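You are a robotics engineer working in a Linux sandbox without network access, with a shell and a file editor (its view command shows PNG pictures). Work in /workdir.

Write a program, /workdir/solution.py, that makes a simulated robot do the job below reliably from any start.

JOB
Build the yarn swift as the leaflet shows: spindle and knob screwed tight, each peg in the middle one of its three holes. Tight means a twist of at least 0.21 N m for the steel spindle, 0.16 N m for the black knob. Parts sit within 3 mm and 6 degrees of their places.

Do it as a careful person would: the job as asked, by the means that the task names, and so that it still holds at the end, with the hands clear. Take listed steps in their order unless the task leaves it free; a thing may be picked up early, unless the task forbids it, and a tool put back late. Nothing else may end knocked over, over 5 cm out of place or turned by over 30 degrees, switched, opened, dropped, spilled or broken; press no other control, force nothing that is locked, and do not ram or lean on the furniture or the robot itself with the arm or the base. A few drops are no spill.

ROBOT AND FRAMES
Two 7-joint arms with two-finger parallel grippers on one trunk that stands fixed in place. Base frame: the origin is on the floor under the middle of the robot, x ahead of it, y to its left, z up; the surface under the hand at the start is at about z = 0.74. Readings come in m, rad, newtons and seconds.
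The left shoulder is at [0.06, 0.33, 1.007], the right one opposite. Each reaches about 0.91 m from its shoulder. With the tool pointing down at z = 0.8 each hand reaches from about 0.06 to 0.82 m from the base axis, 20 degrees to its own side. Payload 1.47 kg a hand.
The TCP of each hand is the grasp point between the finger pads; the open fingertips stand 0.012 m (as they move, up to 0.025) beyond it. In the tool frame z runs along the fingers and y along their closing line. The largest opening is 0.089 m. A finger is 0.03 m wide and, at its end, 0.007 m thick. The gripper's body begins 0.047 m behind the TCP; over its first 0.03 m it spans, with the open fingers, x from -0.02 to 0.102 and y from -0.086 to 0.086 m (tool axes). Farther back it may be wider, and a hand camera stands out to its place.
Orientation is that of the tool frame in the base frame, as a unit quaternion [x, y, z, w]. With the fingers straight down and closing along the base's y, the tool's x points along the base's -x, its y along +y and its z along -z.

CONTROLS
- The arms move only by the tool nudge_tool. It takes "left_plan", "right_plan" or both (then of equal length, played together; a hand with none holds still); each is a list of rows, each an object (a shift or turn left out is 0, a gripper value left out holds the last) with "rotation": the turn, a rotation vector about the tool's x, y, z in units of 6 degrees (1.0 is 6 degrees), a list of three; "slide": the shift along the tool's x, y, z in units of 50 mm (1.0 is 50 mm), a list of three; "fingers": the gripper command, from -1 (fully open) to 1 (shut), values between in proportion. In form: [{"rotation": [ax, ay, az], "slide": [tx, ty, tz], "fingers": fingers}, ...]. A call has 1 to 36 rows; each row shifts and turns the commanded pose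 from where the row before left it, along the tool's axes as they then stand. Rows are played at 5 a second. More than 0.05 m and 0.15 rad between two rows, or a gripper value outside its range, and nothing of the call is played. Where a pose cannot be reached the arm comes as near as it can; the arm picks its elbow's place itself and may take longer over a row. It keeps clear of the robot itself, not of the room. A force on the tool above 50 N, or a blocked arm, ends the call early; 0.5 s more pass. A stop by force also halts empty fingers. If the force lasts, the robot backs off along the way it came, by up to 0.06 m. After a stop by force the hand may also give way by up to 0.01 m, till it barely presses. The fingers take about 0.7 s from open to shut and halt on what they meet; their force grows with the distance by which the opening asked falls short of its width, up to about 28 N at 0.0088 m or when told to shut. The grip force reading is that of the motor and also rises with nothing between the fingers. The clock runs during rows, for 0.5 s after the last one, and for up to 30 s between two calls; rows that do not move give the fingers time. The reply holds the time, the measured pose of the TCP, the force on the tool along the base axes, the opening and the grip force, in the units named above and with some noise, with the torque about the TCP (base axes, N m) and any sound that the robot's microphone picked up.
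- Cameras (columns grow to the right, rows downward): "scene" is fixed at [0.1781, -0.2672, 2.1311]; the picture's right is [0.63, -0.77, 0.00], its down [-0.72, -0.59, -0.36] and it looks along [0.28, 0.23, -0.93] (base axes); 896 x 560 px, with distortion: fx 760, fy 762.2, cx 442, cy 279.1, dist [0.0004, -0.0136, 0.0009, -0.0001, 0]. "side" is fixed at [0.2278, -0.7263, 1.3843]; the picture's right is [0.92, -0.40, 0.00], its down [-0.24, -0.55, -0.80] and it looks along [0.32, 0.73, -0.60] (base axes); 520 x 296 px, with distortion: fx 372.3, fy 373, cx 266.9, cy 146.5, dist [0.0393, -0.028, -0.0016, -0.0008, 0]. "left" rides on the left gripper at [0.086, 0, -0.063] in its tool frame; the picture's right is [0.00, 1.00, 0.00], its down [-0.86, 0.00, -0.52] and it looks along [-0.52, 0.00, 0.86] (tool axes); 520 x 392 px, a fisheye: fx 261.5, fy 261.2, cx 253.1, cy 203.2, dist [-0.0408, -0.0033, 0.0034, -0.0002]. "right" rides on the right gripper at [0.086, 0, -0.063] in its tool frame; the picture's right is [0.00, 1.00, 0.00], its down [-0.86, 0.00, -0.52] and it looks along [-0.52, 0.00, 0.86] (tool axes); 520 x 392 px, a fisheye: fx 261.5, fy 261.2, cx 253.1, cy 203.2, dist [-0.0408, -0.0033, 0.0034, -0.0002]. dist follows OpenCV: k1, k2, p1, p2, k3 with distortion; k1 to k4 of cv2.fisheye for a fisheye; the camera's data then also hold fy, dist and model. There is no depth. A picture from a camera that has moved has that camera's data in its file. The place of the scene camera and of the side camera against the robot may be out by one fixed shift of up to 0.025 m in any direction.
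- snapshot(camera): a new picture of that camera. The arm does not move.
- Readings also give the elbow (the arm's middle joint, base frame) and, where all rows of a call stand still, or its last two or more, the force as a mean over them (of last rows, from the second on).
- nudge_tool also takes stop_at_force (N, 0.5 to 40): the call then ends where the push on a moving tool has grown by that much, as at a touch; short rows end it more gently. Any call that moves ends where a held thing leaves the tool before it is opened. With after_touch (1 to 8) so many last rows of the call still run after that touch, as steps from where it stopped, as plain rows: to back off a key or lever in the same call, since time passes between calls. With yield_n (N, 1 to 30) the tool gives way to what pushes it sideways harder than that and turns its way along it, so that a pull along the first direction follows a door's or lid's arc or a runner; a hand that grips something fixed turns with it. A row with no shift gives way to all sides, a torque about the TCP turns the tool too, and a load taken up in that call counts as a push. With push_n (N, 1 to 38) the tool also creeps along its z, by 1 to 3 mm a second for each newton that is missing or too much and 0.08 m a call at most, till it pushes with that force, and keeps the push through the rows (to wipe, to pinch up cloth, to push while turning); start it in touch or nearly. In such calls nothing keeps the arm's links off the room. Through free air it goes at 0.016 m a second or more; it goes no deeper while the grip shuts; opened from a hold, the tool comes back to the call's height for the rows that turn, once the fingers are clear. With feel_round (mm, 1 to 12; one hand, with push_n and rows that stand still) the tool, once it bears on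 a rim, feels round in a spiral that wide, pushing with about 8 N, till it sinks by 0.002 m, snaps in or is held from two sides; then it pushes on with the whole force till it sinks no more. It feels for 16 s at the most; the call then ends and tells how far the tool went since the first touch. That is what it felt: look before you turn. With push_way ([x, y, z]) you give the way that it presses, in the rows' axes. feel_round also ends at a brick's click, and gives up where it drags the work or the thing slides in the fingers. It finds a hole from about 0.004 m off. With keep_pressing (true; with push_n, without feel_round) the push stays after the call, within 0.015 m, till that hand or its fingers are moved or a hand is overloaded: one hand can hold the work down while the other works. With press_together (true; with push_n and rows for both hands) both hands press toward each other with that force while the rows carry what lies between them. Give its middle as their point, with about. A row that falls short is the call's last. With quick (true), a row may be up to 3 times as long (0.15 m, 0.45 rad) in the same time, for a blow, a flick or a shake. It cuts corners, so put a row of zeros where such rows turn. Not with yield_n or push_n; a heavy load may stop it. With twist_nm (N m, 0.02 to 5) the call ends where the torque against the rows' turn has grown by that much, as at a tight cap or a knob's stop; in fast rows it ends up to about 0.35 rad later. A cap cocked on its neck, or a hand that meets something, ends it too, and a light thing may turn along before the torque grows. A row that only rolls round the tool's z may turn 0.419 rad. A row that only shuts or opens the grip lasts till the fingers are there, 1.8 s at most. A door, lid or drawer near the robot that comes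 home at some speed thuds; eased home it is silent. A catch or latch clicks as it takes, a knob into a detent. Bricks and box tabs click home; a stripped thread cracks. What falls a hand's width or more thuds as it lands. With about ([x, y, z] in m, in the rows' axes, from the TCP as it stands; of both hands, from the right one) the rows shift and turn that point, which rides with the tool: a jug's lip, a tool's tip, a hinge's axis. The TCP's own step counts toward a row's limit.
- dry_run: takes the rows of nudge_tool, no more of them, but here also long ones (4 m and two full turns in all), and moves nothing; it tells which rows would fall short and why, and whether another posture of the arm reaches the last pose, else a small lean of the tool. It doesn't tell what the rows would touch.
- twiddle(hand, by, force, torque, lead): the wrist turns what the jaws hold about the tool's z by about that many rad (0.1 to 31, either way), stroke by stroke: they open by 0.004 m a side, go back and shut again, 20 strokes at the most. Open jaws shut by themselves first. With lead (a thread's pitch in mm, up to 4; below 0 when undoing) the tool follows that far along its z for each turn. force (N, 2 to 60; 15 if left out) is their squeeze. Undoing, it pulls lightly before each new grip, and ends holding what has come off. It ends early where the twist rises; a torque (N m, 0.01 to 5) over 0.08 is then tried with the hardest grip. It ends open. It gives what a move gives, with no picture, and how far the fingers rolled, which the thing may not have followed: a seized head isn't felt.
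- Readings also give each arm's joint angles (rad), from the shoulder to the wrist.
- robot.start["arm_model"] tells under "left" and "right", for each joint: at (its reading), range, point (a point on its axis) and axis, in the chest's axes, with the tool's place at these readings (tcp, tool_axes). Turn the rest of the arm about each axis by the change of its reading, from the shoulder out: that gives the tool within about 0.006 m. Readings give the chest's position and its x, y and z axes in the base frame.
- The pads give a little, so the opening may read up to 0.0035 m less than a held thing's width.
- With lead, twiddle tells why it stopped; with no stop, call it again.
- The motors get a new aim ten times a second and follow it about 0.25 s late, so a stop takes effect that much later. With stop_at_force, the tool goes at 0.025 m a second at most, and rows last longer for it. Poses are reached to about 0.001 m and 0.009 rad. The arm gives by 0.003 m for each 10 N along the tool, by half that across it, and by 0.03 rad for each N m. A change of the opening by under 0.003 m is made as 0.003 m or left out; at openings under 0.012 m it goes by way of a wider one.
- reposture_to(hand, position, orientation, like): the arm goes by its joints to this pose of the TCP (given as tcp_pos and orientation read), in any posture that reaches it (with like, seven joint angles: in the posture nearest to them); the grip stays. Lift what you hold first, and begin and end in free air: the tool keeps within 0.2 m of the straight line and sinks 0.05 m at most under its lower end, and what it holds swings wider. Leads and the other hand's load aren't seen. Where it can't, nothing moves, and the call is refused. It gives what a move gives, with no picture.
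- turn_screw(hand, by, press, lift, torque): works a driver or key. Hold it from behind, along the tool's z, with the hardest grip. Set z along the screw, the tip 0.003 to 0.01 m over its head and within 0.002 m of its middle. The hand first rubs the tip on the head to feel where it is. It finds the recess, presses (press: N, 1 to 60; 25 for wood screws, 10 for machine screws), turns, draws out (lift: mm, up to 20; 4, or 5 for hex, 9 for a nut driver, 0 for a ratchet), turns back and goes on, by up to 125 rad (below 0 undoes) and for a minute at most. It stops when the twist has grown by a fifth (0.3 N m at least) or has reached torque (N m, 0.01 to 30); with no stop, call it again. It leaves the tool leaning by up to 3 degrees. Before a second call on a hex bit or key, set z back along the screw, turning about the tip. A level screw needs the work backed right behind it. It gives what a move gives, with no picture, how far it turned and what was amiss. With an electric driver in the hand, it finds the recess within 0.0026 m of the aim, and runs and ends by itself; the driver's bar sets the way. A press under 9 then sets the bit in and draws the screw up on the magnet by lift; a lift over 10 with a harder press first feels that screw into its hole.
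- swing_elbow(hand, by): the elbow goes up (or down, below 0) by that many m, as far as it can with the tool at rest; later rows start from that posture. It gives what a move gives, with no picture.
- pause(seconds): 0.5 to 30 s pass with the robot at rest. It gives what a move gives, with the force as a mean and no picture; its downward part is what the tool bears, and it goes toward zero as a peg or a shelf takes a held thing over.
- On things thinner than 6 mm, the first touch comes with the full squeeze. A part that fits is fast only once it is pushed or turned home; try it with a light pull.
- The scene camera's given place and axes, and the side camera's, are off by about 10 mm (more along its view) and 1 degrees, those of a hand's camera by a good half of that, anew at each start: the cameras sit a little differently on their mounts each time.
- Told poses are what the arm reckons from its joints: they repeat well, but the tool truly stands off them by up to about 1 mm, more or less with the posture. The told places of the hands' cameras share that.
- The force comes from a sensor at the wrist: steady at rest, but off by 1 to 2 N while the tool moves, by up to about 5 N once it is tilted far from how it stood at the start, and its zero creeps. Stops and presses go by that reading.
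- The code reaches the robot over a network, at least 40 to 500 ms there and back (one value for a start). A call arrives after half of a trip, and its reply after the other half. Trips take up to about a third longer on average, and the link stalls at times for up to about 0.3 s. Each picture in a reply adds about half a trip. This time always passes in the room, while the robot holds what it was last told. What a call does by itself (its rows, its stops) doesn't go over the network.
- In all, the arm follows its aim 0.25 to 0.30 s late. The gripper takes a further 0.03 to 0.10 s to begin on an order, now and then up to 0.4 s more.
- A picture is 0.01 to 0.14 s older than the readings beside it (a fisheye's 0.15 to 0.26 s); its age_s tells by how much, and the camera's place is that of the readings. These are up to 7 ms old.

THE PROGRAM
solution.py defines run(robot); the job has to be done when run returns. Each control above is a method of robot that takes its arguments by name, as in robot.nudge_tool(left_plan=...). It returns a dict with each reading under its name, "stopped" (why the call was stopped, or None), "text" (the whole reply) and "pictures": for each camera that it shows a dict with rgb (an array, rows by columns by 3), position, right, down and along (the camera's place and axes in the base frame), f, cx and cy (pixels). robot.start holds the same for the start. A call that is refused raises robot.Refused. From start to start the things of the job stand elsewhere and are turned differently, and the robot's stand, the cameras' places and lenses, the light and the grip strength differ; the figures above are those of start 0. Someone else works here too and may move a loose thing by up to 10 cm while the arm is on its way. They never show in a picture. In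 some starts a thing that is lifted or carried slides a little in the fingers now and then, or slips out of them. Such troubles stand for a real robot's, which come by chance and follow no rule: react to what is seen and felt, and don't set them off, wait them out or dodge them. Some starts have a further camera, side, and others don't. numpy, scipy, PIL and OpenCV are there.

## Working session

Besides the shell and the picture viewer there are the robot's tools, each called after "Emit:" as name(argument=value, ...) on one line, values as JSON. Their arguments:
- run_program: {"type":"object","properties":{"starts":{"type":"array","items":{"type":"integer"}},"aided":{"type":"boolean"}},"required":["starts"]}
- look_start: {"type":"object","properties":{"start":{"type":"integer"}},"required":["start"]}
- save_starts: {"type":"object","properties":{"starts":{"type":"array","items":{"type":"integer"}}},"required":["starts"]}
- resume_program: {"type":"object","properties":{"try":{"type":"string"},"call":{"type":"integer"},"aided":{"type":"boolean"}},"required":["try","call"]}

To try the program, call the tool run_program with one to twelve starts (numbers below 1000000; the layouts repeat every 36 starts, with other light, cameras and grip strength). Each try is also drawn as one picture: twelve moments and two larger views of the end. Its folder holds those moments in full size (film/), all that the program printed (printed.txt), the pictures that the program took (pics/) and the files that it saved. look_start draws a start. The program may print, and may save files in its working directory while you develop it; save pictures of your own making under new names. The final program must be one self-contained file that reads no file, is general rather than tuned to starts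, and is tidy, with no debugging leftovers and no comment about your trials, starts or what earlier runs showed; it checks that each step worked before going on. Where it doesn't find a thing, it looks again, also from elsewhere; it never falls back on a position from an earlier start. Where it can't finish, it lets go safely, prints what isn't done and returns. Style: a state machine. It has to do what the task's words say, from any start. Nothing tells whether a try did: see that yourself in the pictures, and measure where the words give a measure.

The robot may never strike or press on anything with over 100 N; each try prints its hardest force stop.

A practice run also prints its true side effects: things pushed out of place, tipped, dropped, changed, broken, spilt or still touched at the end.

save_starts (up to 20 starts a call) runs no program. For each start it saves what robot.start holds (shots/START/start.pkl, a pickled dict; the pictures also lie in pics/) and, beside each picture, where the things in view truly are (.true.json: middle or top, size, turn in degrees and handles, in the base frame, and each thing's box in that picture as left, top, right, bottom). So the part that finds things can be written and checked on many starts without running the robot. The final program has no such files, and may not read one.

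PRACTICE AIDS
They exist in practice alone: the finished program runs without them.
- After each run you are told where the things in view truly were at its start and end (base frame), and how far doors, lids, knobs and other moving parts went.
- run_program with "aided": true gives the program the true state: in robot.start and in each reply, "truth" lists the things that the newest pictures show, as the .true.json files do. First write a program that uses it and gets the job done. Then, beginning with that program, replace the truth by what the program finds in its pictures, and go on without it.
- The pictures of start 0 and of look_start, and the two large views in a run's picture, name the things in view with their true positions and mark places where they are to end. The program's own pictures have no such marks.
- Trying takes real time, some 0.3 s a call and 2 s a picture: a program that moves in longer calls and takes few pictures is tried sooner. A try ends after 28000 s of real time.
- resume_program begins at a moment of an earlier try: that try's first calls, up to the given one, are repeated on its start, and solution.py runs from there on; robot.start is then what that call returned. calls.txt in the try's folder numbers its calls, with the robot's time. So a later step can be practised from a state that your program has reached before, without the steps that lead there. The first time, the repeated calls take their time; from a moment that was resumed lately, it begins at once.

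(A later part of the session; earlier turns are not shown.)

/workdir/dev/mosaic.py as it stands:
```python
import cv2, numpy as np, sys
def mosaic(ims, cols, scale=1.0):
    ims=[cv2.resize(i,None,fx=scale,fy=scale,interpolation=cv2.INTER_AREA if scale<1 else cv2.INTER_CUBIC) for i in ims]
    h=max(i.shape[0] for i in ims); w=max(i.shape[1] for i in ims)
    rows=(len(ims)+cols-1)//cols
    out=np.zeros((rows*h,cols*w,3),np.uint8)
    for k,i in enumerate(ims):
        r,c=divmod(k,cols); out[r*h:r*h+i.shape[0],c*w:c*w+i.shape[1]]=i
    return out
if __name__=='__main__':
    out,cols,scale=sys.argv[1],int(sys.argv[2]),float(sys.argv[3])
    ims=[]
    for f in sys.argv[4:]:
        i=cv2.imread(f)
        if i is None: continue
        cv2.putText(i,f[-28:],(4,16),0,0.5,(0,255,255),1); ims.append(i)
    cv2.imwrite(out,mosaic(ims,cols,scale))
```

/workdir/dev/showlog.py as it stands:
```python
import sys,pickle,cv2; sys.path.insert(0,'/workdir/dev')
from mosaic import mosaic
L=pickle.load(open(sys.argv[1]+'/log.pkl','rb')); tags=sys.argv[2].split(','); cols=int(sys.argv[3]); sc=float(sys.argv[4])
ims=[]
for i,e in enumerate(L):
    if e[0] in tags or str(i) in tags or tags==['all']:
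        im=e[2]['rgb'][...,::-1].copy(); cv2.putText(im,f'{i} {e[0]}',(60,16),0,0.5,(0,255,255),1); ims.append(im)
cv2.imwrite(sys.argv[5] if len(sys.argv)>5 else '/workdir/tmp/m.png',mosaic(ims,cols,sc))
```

Emit:
resume_program(try="009_start3", call=263, aided=true)

```text
start 3: the program ran to its end; ended at 551 s after 71 calls; force stops 0; side effects: sw peg0 is still touched; picture: runs/010_start3/film.png
truly, at the start (base frame, m): beech foot middle [0.607, 0.022, 0.753], turned 148.0 degrees; walnut foot middle [0.621, -0.109, 0.753], turned 14.0 degrees; beech arm middle [0.423, 0.133, 0.749], turned -83.0 degrees; walnut arm middle [0.56, -0.288, 0.749], turned 174.0 degrees; wooden spacer middle [0.733, -0.193, 0.753], turned 168.0 degrees; brass bearing ring middle [0.671, -0.389, 0.744], turned 9.0 degrees; brass bearing ring middle [0.383, -0.108, 0.744], turned -80.0 degrees; wooden peg middle [0.621, 0.239, 0.798], turned 104.0 degrees; wooden peg middle [0.633, 0.191, 0.798], turned 104.0 degrees; wooden peg middle [0.67, 0.251, 0.798], turned 104.0 degrees; wooden peg middle [0.682, 0.202, 0.798], turned 104.0 degrees; steel spindle middle [0.833, 0.262, 0.751], turned -58.0 degrees; black knob middle [0.758, 0.006, 0.75], turned -108.0 degrees; starched round mat middle [0.675, 0.57, 0.788], turned -79.0 degrees; drying stand middle [0.675, 0.57, 0.763], turned 90.0 degrees
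truly, at the end (base frame, m): beech foot middle [0.607, 0.022, 0.753], turned 147.0 degrees; walnut foot middle [0.607, 0.022, 0.753], turned 58.0 degrees; beech arm middle [0.606, 0.022, 0.825], turned -46.0 degrees; walnut arm middle [0.65, -0.254, 0.749], turned 173.0 degrees; wooden spacer middle [0.606, 0.022, 0.795], turned 126.0 degrees; brass bearing ring middle [0.607, 0.022, 0.829], turned -5.0 degrees; brass bearing ring middle [0.606, 0.022, 0.812], turned -85.0 degrees; wooden peg middle [0.499, -0.031, 0.896], turned 65.0 degrees; wooden peg middle [0.633, 0.191, 0.798], turned 104.0 degrees; wooden peg middle [0.669, 0.251, 0.798], turned 104.0 degrees; wooden peg middle [0.681, 0.202, 0.798], turned 104.0 degrees; steel spindle middle [0.607, 0.022, 0.799], turned -136.0 degrees; black knob middle [0.607, 0.022, 0.856], turned 41.0 degrees; peg block middle [0.675, 0.227, 0.753], turned -76.0 degrees; leaflet middle [0.944, -0.042, 0.873], turned -89.0 degrees
.2 pics [] stopped None
   err mm [ 0.2 -0.1  0.3] deg [0.04 0.16 0.08] F [0.3, 0.3, 0.1] M [-0.05, 0.02, -0.03] w 0.0136 q [0.183, 0.51, -0.026, 1.805, 0.016, 0.831, 1.182]
  >> pull p [0.6215, 0.2394, 0.8153] F [0.3, 0.3, 0.1] None M [-0.05, 0.02, -0.03] w 0.0136 g 27.9 stop None
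nudge_tool real 1.04 t 540.2 pics [] stopped None
   err mm [-0.3 -0.3  0.3] deg [0.04 0.16 0.08] F [0.3, 0.2, 0.2] M [-0.04, 0.03, -0.03] w 0.0136 q [0.183, 0.503, -0.026, 1.803, 0.016, 0.838, 1.182]
  >> pull p [0.621, 0.2392, 0.8193] F [0.3, 0.2, 0.2] None M [-0.04, 0.03, -0.03] w 0.0136 g 28.1 stop None
nudge_tool real 1.34 t 541.2 pics [] stopped None
   err mm [ 0.1  0.8 -0.2] deg [0.1  0.06 0.08] F [0.2, 0.2, 0.1] M [-0.03, 0.03, -0.03] w 0.0136 q [0.182, 0.496, -0.026, 1.801, 0.016, 0.846, 1.18]
  >> pull p [0.6214, 0.2403, 0.8228] F [0.2, 0.2, 0.1] None M [-0.03, 0.03, -0.03] w 0.0136 g 27.7 stop None
nudge_tool real 2.04 t 543.0 pics [] stopped None
   err mm [-0.9  0.   0. ] deg [0.1  0.06 0.08] F [0.2, 0.2, 0.1] M [-0.04, 0.01, -0.03] w 0.0136 q [0.187, 0.363, -0.031, 1.698, 0.012, 1.082, 1.183]
pause real 1.02 t 544.1 pics [] stopped None
snapshot real 0.54 t None pics ['left'] stopped None
  >> lifted p [0.6207, 0.2394, 0.923] F [0.1, 0.2, 0.2] [0.17, 0.24, 0.19] M [-0.03, 0.0, -0.03] w 0.0136 g 27.4 stop None
snapshot real 0.76 t None pics ['scene'] stopped None
  TRUTH walnut arm [0.65, -0.254, 0.749] 173.0 0 {'foot_top_z': [0.74, 0.758]}
  TRUTH wooden peg [0.62, 0.239, 0.917] 104.0 0 {'foot_top_z': [0.87, 0.964]}
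  TRUTH wooden peg [0.633, 0.191, 0.798] 104.0 0 {'foot_top_z': [0.751, 0.845]}
  TRUTH wooden peg [0.669, 0.251, 0.798] 104.0 0 {'foot_top_z': [0.751, 0.845]}
  TRUTH wooden peg [0.681, 0.202, 0.798] 104.0 0 {'foot_top_z': [0.751, 0.845]}
  TRUTH peg block [0.675, 0.227, 0.753] -76.0 0 {'foot_top_z': [0.74, 0.766]}
nudge_tool real 1.65 t 545.8 pics [] stopped None
   err mm [-0.1  0.6 -0.5] deg [ 0.16 -0.04  0.08] F [0.5, 0.2, 0.2] M [-0.03, 0.06, -0.03] w 0.0136 q [0.279, -0.152, 0.04, 2.318, 0.005, 0.974, 1.347]
pause real 0.89 t 546.9 pics [] stopped None
snapshot real 0.55 t None pics ['left'] stopped None
nudge_tool real 2.04 t 548.9 pics [] stopped None
   err mm [-0.7 -1.5  1.3] deg [-0.34 -0.06  0.04] F [0.0, 0.2, 0.1] M [-0.03, -0.01, -0.04] w 0.0136 q [0.485, 0.394, 0.234, 1.73, -0.099, 1.026, 1.101]
pause real 0.94 t 550.0 pics [] stopped None
snapshot real 0.56 t None pics ['left'] stopped None
pause real 0.91 t 551.1 pics [] stopped None
```

```bash
cd /workdir; grep -E ">> |TRUTH|NO IK|refus|heard" runs/010_start3/printed.txt | sed -E 's/stop stopped in row/STOP/; s/; the commanded.*//; s/\{.foot_top_z.://' | cut -c1-200 | head -70; python3 dev/showlog.py runs/010_start3 all 3 1.2; tail -3 runs/010_start3/calls.txt
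```

```text
  >> stroke p [0.607, 0.0228, 0.8831] F [0.0, -0.5, 3.2] None M [-0.01, 0.03, 0.01] w 0.03 g 27.4 stop None
  TRUTH beech foot [0.607, 0.022, 0.753] 148.0 0  [0.74, 0.766]}
  TRUTH steel spindle [0.607, 0.022, 0.799] -135.0 0  [0.745, 0.853]}
  TRUTH black knob [0.607, 0.022, 0.86] 108.0 0  [0.85, 0.87]}
  >> regrip p [0.6069, 0.0226, 0.882] F [0.2, -0.1, 0.3] [0.14, -0.1, 0.2] M [0.02, 0.0, 0.0] w 0.03 g 28.3 stop None
  >> stroke p [0.6072, 0.0224, 0.8815] F [0.2, -0.4, 3.0] None M [0.03, 0.01, 0.02] w 0.03 g 28.1 stop None
  >> stroke p [0.6068, 0.0221, 0.881] F [-1.0, -1.3, 3.1] None M [0.04, -0.03, 0.03] w 0.03 g 27.4 stop None
  TRUTH beech foot [0.607, 0.022, 0.753] 148.0 0  [0.74, 0.766]}
  TRUTH steel spindle [0.607, 0.022, 0.799] -135.0 0  [0.745, 0.853]}
  TRUTH black knob [0.607, 0.022, 0.859] -179.0 0  [0.849, 0.869]}
  >> regrip p [0.6071, 0.0227, 0.8798] F [1.6, 0.5, 0.3] [0.88, 0.25, 0.35] M [0.03, -0.02, 0.0] w 0.03 g 27.6 stop None
  >> stroke p [0.6067, 0.0226, 0.8795] F [-1.1, -0.4, 4.1] None M [-0.05, 0.03, 0.01] w 0.03 g 27.3 stop None
  TRUTH beech foot [0.607, 0.022, 0.753] 148.0 0  [0.74, 0.766]}
  TRUTH steel spindle [0.607, 0.022, 0.799] -136.0 0  [0.745, 0.853]}
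  TRUTH black knob [0.607, 0.022, 0.859] 37.0 0  [0.849, 0.869]}
  >> regrip p [0.6068, 0.0227, 0.8779] F [-0.3, -0.5, 0.3] [-0.27, -0.24, 0.37] M [0.0, -0.06, 0.0] w 0.03 g 28.1 stop None
  >> stroke p [0.6071, 0.0232, 0.8774] F [0.0, 0.3, 2.5] None M [0.02, 0.06, -0.01] w 0.03 g 27.9 stop None
  TRUTH beech foot [0.607, 0.022, 0.753] 148.0 0  [0.74, 0.766]}
  TRUTH steel spindle [0.607, 0.022, 0.799] -136.0 0  [0.745, 0.853]}
  TRUTH black knob [0.607, 0.022, 0.858] -106.0 0  [0.848, 0.868]}
  >> regrip p [0.6066, 0.023, 0.8762] F [0.3, 0.0, 0.1] [0.25, -0.24, 0.22] M [0.02, 0.02, 0.01] w 0.03 g 27.8 stop None
  >> stroke p [0.6068, 0.0232, 0.8755] F [1.2, 0.9, 2.3] None M [-0.04, 0.01, 0.02] w 0.03 g 28.1 stop None
  TRUTH beech foot [0.607, 0.023, 0.753] 148.0 0  [0.74, 0.766]}
  TRUTH steel spindle [0.607, 0.023, 0.799] -136.0 0  [0.745, 0.853]}
  TRUTH black knob [0.607, 0.023, 0.858] 110.0 0  [0.848, 0.868]}
  >> regrip p [0.6066, 0.023, 0.874] F [-0.1, 0.1, 0.4] [-0.13, 0.06, 0.44] M [0.01, -0.02, 0.0] w 0.03 g 27.7 stop None
  >> stroke p [0.6071, 0.0233, 0.8735] F [-0.8, -0.1, 2.6] None M [0.02, 0.05, 0.0] w 0.03 g 28.2 stop None
  TRUTH beech foot [0.607, 0.023, 0.753] 148.0 0  [0.74, 0.766]}
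  TRUTH steel spindle [0.607, 0.023, 0.799] -136.0 0  [0.745, 0.853]}
  TRUTH black knob [0.607, 0.023, 0.857] -33.0 0  [0.847, 0.867]}
  >> regrip p [0.6069, 0.0231, 0.8723] F [0.5, -0.3, 1.0] [0.3, -0.23, 0.7] M [-0.01, 0.02, 0.0] w 0.03 g 27.4 stop None
  >> stroke p [0.6068, 0.0228, 0.8716] F [-0.7, 0.0, 2.9] None M [-0.02, 0.02, -0.01] w 0.03 g 27.3 stop None
  TRUTH beech foot [0.607, 0.023, 0.753] 148.0 0  [0.74, 0.766]}
  TRUTH steel spindle [0.607, 0.023, 0.799] -136.0 0  [0.745, 0.853]}
  TRUTH black knob [0.607, 0.023, 0.857] -176.0 0  [0.847, 0.867]}
  >> regrip p [0.6067, 0.0226, 0.8704] F [0.3, 0.1, 0.7] [0.21, 0.16, 0.67] M [-0.05, 0.04, -0.01] w 0.0296 g 27.7 stop None
  >> stroke p [0.607, 0.0228, 0.8698] F [-0.4, -0.4, 2.5] None M [0.08, 0.03, -0.02] w 0.0296 g 28.0 stop None
  TRUTH beech foot [0.607, 0.022, 0.753] 147.0 0  [0.74, 0.766]}
  TRUTH steel spindle [0.607, 0.022, 0.799] -136.0 0  [0.745, 0.853]}
  TRUTH black knob [0.607, 0.022, 0.856] 40.0 0  [0.846, 0.866]}
  >> regrip p [0.6069, 0.0226, 0.8692] F [0.3, -0.3, 1.0] [0.12, -0.12, 0.68] M [-0.01, 0.03, 0.0] w 0.0296 g 28.4 stop None
  >> at p [0.6204, 0.2401, 0.8032] F [0.4, 0.2, 0.2] None M [-0.03, 0.05, -0.02] w 0.0296 g 0.0 stop None
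  >> grip p [0.6205, 0.2401, 0.8034] F [0.7, -0.1, 0.2] [0.54, 0.05, 0.24] M [-0.03, 0.02, -0.03] w 0.0136 g 28.1 stop None
  >> pull p [0.6217, 0.239, 0.8068] F [0.3, 0.2, 0.0] None M [-0.03, 0.03, -0.03] w 0.0136 g 27.2 stop None
  >> pull p [0.621, 0.2396, 0.8106] F [0.2, 0.2, 0.2] None M [-0.03, 0.02, -0.04] w 0.0136 g 27.7 stop None
  >> pull p [0.6215, 0.2394, 0.8153] F [0.3, 0.3, 0.1] None M [-0.05, 0.02, -0.03] w 0.0136 g 27.9 stop None
  >> pull p [0.621, 0.2392, 0.8193] F [0.3, 0.2, 0.2] None M [-0.04, 0.03, -0.03] w 0.0136 g 28.1 stop None
  >> pull p [0.6214, 0.2403, 0.8228] F [0.2, 0.2, 0.1] None M [-0.03, 0.03, -0.03] w 0.0136 g 27.7 stop None
  >> lifted p [0.6207, 0.2394, 0.923] F [0.1, 0.2, 0.2] [0.17, 0.24, 0.19] M [-0.03, 0.0, -0.03] w 0.0136 g 27.4 stop None
  TRUTH walnut arm [0.65, -0.254, 0.749] 173.0 0  [0.74, 0.758]}
  TRUTH wooden peg [0.62, 0.239, 0.917] 104.0 0  [0.87, 0.964]}
  TRUTH wooden peg [0.633, 0.191, 0.798] 104.0 0  [0.751, 0.845]}
  TRUTH wooden peg [0.669, 0.251, 0.798] 104.0 0  [0.751, 0.845]}
  TRUTH wooden peg [0.681, 0.202, 0.798] 104.0 0  [0.751, 0.845]}
  TRUTH peg block [0.675, 0.227, 0.753] -76.0 0  [0.74, 0.766]}
332 550.0 s pause
333 550.1 s snapshot
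334 551.1 s pause
```

View /workdir/tmp/m.png

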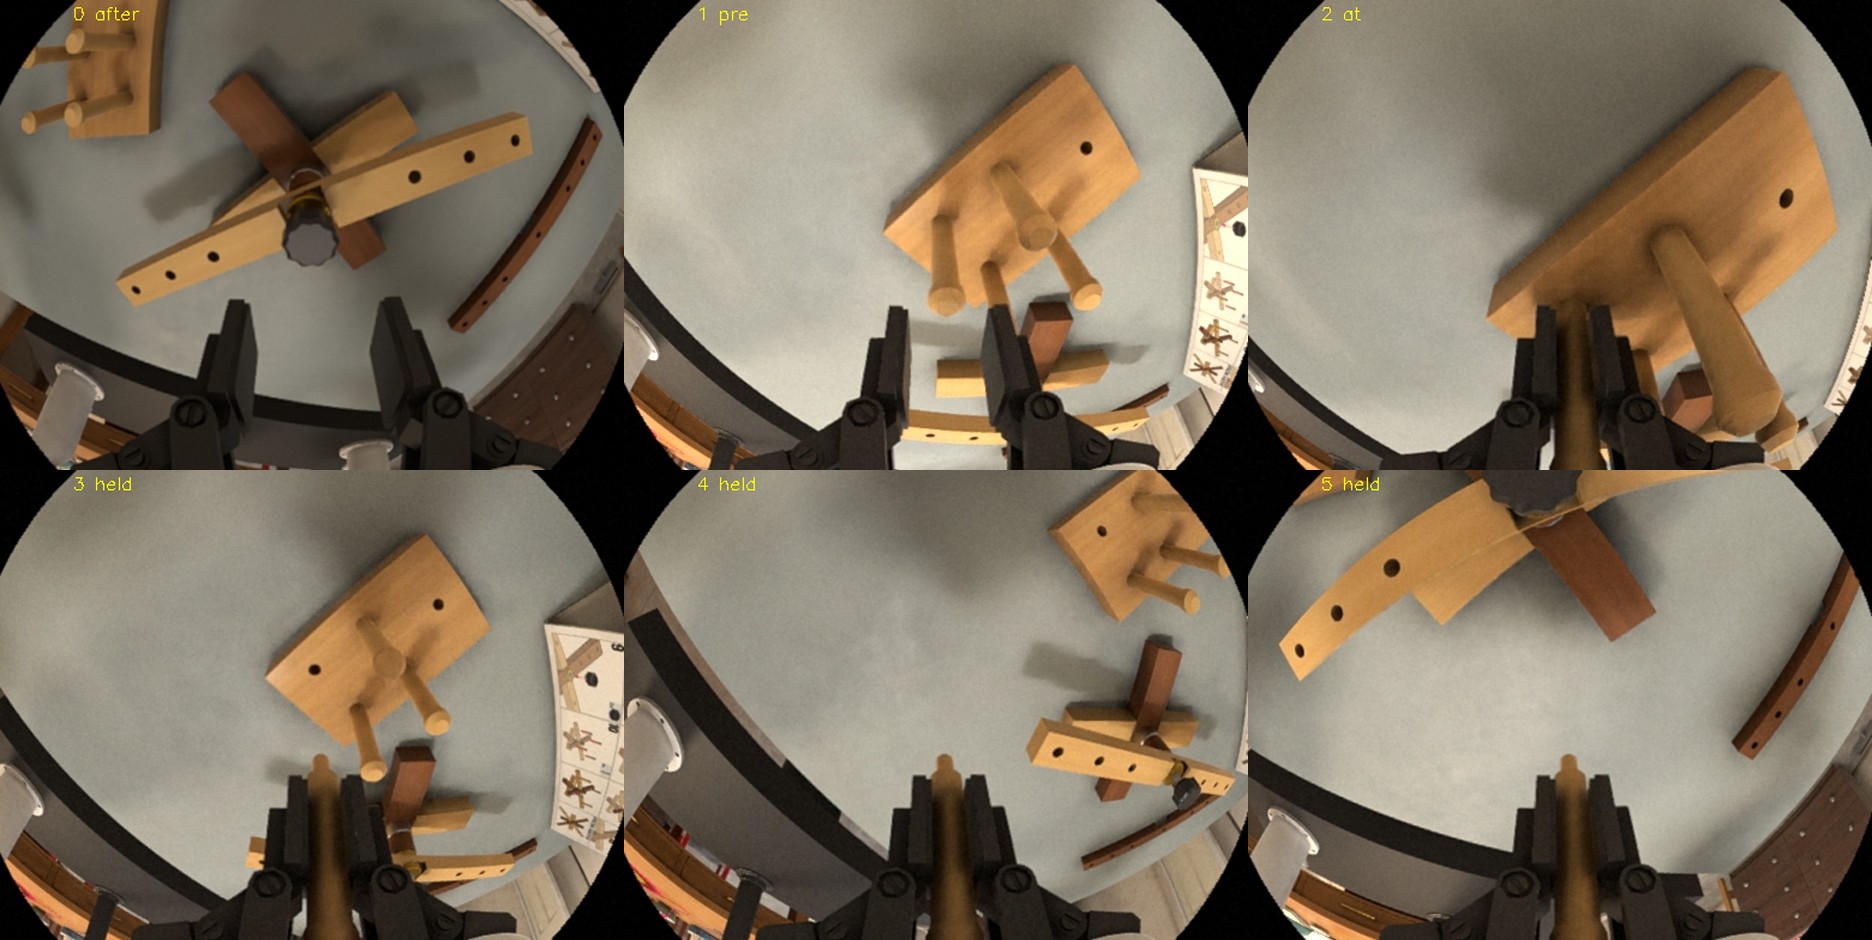

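```bash
cd /workdir && ls -la . dev runs && cat dev/head.py
```

```text
.:
total 48
drwxr-xr-x  8 agent agent  4096 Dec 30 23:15 .
drwxr-xr-x 22 root  root   4096 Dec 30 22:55 ..
drwxr-xr-x  2 agent agent  4096 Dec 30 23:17 dev
drwxr-xr-x  2 agent agent  4096 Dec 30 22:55 pics
drwxr-xr-x 10 agent agent  4096 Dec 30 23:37 runs
drwxr-xr-x 38 agent agent  4096 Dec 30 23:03 shots
-rw-r--r--  1 agent agent 10534 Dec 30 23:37 solution.py
drwxr-xr-x  3 agent agent  4096 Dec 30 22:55 start0
drwxr-xr-x  2 agent agent  4096 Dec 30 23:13 tmp

dev:
total 64
drwxr-xr-x 2 agent agent 4096 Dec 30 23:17 .
drwxr-xr-x 8 agent agent 4096 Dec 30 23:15 ..
-rw-r--r-- 1 agent agent 3008 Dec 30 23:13 ba1.py
-rw-r--r-- 1 agent agent 1324 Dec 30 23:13 cam.py
-rw-r--r-- 1 agent agent  802 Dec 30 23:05 crop.py
-rw-r--r-- 1 agent agent 2196 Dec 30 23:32 expA.py
-rw-r--r-- 1 agent agent 3563 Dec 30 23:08 explib.py
-rw-r--r-- 1 agent agent 8804 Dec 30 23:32 head.py
-rw-r--r-- 1 agent agent 1336 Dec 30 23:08 kin.py
-rw-r--r-- 1 agent agent 2994 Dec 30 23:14 meas.py
-rw-r--r-- 1 agent agent  750 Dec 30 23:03 mosaic.py
-rw-r--r-- 1 agent agent  500 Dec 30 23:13 showlog.py
-rw-r--r-- 1 agent agent 1709 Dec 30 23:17 startmodel.py
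-rw-r--r-- 1 agent agent  374 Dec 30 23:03 truth.py

runs:
total 40
drwxr-xr-x 10 agent agent 4096 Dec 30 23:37 .
drwxr-xr-x  8 agent agent 4096 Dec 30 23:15 ..
drwxr-xr-x  4 agent agent 4096 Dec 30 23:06 003_start3
drwxr-xr-x  4 agent agent 4096 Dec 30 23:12 004_start3
drwxr-xr-x  4 agent agent 4096 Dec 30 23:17 005_start3
drwxr-xr-x  4 agent agent 4096 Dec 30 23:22 006_start3
drwxr-xr-x  4 agent agent 4096 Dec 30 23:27 007_start3
drwxr-xr-x  4 agent agent 4096 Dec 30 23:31 008_start3
drwxr-xr-x  4 agent agent 4096 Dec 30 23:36 009_start3
drwxr-xr-x  4 agent agent 4096 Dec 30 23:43 010_start3
START={'arm_model': {'left': {'at': [-0.6648, 0.13823, -0.06248, 1.7921, 0.00942, 1.21143, 2.41117], 'range': [[-3.05433, 3.05433], [-2.02458, 2.05949], [-3.05433, 3.05433], [-0.05236, 3.15905], [-3.05433, 3.05433], [-1.65806, 3.10669], [-3.05433, 3.05433]], 'point': [[0.06, 0.33, 0.0], [0.06, 0.33, 0.0], [0.0918, 0.3549, 0.2902], [0.1306, 0.3895, 0.283], [0.3903, 0.6209, 0.2352], [0.3903, 0.6209, 0.2352], [0.447, 0.6716, 0.1382]], 'axis': [[0.0, 0.0, -1.0], [-0.6168, 0.7871, 0.0], [-0.1084, -0.085, -0.9905], [-0.6643, 0.7474, 0.0086], [-0.6977, -0.6242, 0.3515], [-0.6668, 0.7452, -0.0002], [-0.0002, 0.0, 1.0]], 'slides': [False, False, False, False, False, False, False], 'tcp': [0.447, 0.6716, -0.0116], 'tool_axes': [[-1.0, 0.0005, -0.0002], [0.0005, 1.0, 0.0], [0.0002, 0.0, -1.0]]}, 'right': {'at': [1.48161, -0.42883, -0.87633, 2.03313, -0.33057, 1.40115, -2.43194], 'range': [[-3.05433, 3.05433], [-2.02458, 2.05949], [-3.05433, 3.05433], [-0.05236, 3.15905], [-3.05433, 3.05433], [-1.65806, 3.10669], [-3.05433, 3.05433]], 'point': [[0.06, -0.33, 0.0], [0.06, -0.33, 0.0], [0.0491, -0.4514, 0.2665], [0.092, -0.4245, 0.2804], [0.3739, -0.2156, 0.2954], [0.3739, -0.2156, 0.2954], [0.4317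, -0.166, 0.1985]], 'axis': [[0.0, 0.0, 1.0], [-0.996, 0.0891, 0.0], [-0.0371, -0.4142, 0.9094], [-0.5752, 0.7531, 0.3195], [0.7479, 0.6423, -0.1675], [-0.6516, 0.7586, -0.0005], [0.0015, 0.0006, -1.0]], 'slides': [False, False, False, False, False, False, False], 'tcp': [0.4319, -0.1659, 0.0487], 'tool_axes': [[-1.0, 0.0001, -0.0015], [0.0001, 1.0, 0.0006], [0.0015, 0.0006, -1.0]]}}, 'chest axes': [[1.0, 0.0004, 0.0], [-0.0004, 1.0, 0.0], [0.0, 0.0, 1.0]], 'chest position': [0.0001, -0.0001, 1.007]}
import numpy as np
from scipy.spatial.transform import Rotation as Rot
def skew(a): return np.array([[0,-a[2],a[1]],[a[2],0,-a[0]],[-a[1],a[0],0.]])
class Arm:
    def __init__(s,start,h):
        m=start['arm_model'][h]; C=np.array(start['chest axes']).T; c=np.array(start['chest position'])
        s.q0=np.array(m['at']); s.lim=np.array(m['range'])
        s.pt=np.array(m['point'])@C.T+c; s.ax=np.array(m['axis'])@C.T; s.ax/=np.linalg.norm(s.ax,axis=1)[:,None]
        s.p0=C@m['tcp']+c; s.R0=Rot.from_matrix(C@np.array(m['tool_axes']).T).as_matrix()
        s.K=[skew(a) for a in s.ax]; s.K2=[k@k for k in s.K]
    def fk(s,q):
        R=np.eye(3); t=np.zeros(3); P=np.empty((7,3)); A=np.empty((7,3))
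        for i in range(7):
            P[i]=R@s.pt[i]+t; A[i]=R@s.ax[i]; d=q[i]-s.q0[i]
            R=R@(np.eye(3)+np.sin(d)*s.K[i]+(1-np.cos(d))*s.K2[i]); t=P[i]-R@s.pt[i]
        return R@s.p0+t,R@s.R0,P,A
    def ik(s,p,R,q,it=60):
        q=np.array(q,float)
        for _ in range(it):
            pc,Rc,P,A=s.fk(q); e=np.r_[p-pc,0.3*Rot.from_matrix(R@Rc.T).as_rotvec()]
            if np.linalg.norm(e)<2e-4: return q
            J=np.vstack([np.cross(A,pc-P).T,0.3*A.T])
            dq=J.T@np.linalg.solve(J@J.T+4e-4*np.eye(6),e); dq*=min(1,0.4/np.abs(dq).max())
            q=np.clip(q+dq,s.lim[:,0]+0.05,s.lim[:,1]-0.05)
import time, pickle, numpy as np
from scipy.spatial.transform import Rotation as Rot
def Rdown(yaw, pitch=0.0):
    """tool down; camera looks along heading yaw (deg); pitch tips the fingers towards the heading"""
    return Rot.from_euler('z',yaw,degrees=True).as_matrix()@Rot.from_euler('y',-pitch,degrees=True).as_matrix()@np.diag([-1.,1,-1])
class X:
    def __init__(s,robot):
        s.r=robot; s.last=robot.start; s.log=[]; s.truth=robot.start.get('truth')
    def pose(s,h):
        return np.array(s.last[h+'_tcp_pos']),Rot.from_quat(s.last[h+'_orientation']).as_matrix()
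    def call(s,name,show=False,**k):
        t=time.time(); r=getattr(s.r,name)(**k)
        if 'left_tcp_pos' in r: s.last=r
        print(name,'real %.2f'%(time.time()-t),'t',r.get('time_s'),'pics',list(r.get('pictures',{})),'stopped',r.get('stopped'))
        if show: print(r['text'])
        return r
    def rows(s,h,p1,R1,step=0.04,rstep=0.12,fingers=None):
        p0,R0=s.pose(h); p1=np.array(p1,float)
        rv=Rot.from_matrix(R0.T@R1).as_rotvec()
        n=max(1,int(np.ceil(max(np.linalg.norm(p1-p0)/step,np.linalg.norm(rv)/rstep))))
        out=[]
        for i in range(n):
            R=R0@Rot.from_rotvec(rv*i/n).as_matrix()
            row={'rotation':list(map(float,rv/n/np.radians(6))),'slide':list(map(float,R.T@(p1-p0)/n/0.05))}
            if fingers is not None: row['fingers']=fingers
            out.append(row)
        return out
    def go(s,h,p1,R1=None,step=0.04,fingers=None,show=False,**k):
        if R1 is None: R1=s.pose(h)[1]
        rows=s.rows(h,p1,R1,step,fingers=fingers)
        while rows:
            r=s.call('nudge_tool',show,**{h+'_plan':rows[:36]},**k); rows=rows[36:]
            if r['stopped']: break
        p,R=s.pose(h); print('   err mm',((p-p1)*1000).round(1),'deg',np.degrees(Rot.from_matrix(R@R1.T).as_rotvec()).round(2),'F',r[h+'_contact_force'],'M',r[h+'_moment'],'w',r[h+'_gripper_width'],'q',r[h+'_joint angles'])
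        return r
    def snap(s,c,tag=''):
        r=s.call('snapshot',camera=c); s.log.append((tag,c,{k:v for k,v in r.items()})); return r
    def save(s): pickle.dump(s.log,open('log.pkl','wb'))
    def things(s,name):
        return [t for t in s.truth if t['name']==name]
    def solve(s,h,p,R):
        if not hasattr(s,'arms'): s.arms={k:Arm(s.r.start if 'arm_model' in s.r.start else START,k) for k in ('left','right')}
        a=s.arms[h]; cur=np.array(s.last[h+'_joint angles']); sg=1 if h=='right' else -1
        az=np.arctan2(p[1]+0.33*sg,p[0]-0.06)*sg; best=None
        for q7 in (-2.5,-1,1,2.5):
            q=a.ik(np.array(p,float),R,[az,0.3,0,1.6,0,1.2,q7])
            if q is not None:
                c=abs(q[2])+abs(q[4])+0.1*abs(q[6]-cur[6])
                if best is None or c<best[0]: best=(c,q)
        return None if best is None else best[1]
    def jump(s,h,p,R):
        q=s.solve(h,p,R)
        if q is None: print('NO IK',p); return False
        try: r=s.call('reposture_to',hand=h,position=list(map(float,p)),orientation=Rot.from_matrix(R).as_quat().tolist(),like=q.tolist())
        except s.r.Refused as e: print('refused',e); return False
        print('   q',r[h+'_joint angles'],q.round(2))
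        return True
    def still(s,h,n=2,f=None,**k):
        return s.call('nudge_tool',**{h+'_plan':[{'slide':[0,0,0]} if f is None else {'fingers':f}]*n},**k)
    def shot(s,h,tag):
        r=s.call('pause',seconds=0.5); p=s.call('snapshot',camera=h)
        s.log.append((tag,h,dict(p['pictures'][h]),{k:v for k,v in r.items() if k not in('pictures',)},p.get('truth')))
def tipz(w): return 0.012+np.sqrt(.055**2-(.035465-(.0888-w)/2)**2)-.042039
def fcmd(w): return float(np.clip(1-2*w/0.0888,-1,1))
def frame(z,x):
    z=np.array(z,float);z/=np.linalg.norm(z);x=np.array(x,float);x-=z*(x@z);x/=np.linalg.norm(x);return np.c_[x,np.cross(z,x),z]
def rep(x,h,tag=''):
    r=x.last; print('  >>',tag,'p',r[h+'_tcp_pos'],'F',r[h+'_contact_force'],r.get(h+'_mean force'),'M',r[h+'_moment'],'w',r[h+'_gripper_width'],'g',r[h+'_grip_force'],'stop',r['stopped'])
    ex=[l for l in r['text'].split('\n') if not l.startswith(('left_','right_','chest','time_s')) and 'joints allow' not in l]
    if ex: print('     ',ex)
def tr(x,*names):
    r=x.call('snapshot',camera='scene')
    for t in r['truth']:
        if t['name'] in names: print('  TRUTH',t['name'],t['centre'],t['yaw'],t['tilt'],{k:v for k,v in t.items() if k not in('name','centre','yaw','tilt','size','box')})
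def U(deg): return np.array([np.cos(np.radians(deg)),np.sin(np.radians(deg)),0])
Z=np.array([0,0,1.])
def roll(x,h,rad,n,hold=0,**k):
    return x.call('nudge_tool',**{h+'_plan':[{'rotation':[0,0,float(rad/n/np.radians(6))]}]*n+[{'slide':[0,0,0]}]*hold},**k)
def turn(x,h,c,rad,n,hold=0,**k):
    p,R=x.pose(h); ax=R.T@(-Z)
    return x.call('nudge_tool',about=list(map(float,R.T@(c-p))),**{h+'_plan':[{'rotation':list(map(float,ax*rad/n/np.radians(6)))}]*n+[{'slide':[0,0,0]}]*hold},**k)

def pick(x,h,p,R,w,up=0.96):
    p=np.array(p,float)
    x.go(h,np.r_[x.pose(h)[0][:2],up]); x.jump(h,np.r_[p[:2],up],R); x.go(h,p+0.03*Z,R,fingers=fcmd(w+0.018)); x.still(h); x.shot(h,'pre')
    x.go(h,p,R,step=0.004,stop_at_force=4); x.still(h,1,1.0); rep(x,h,'grip'); x.go(h,p+0.03*Z,R,step=0.01); x.shot(h,'held'); x.go(h,np.r_[p[:2],up],R,step=0.03); rep(x,h,'lifted')
def put(x,h,p,R,w,above,force=4,release=True,up=0.96):
    p=np.array(p,float)
    x.go(h,np.r_[p[:2],up],R,step=0.03); x.go(h,p+above*Z,R,step=0.02); x.still(h); x.go(h,p+above*Z,R); x.shot(h,'over'); rep(x,h,'over')
    x.go(h,p-0.004*Z,R,step=0.003,stop_at_force=force); rep(x,h,'down, left mm %.1f'%((x.pose(h)[0][2]-p[2])*1000))
    if release: x.still(h,1,fcmd(w+0.012)); x.go(h,x.pose(h)[0]+0.07*Z,R,step=0.02); x.shot(h,'after')
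```

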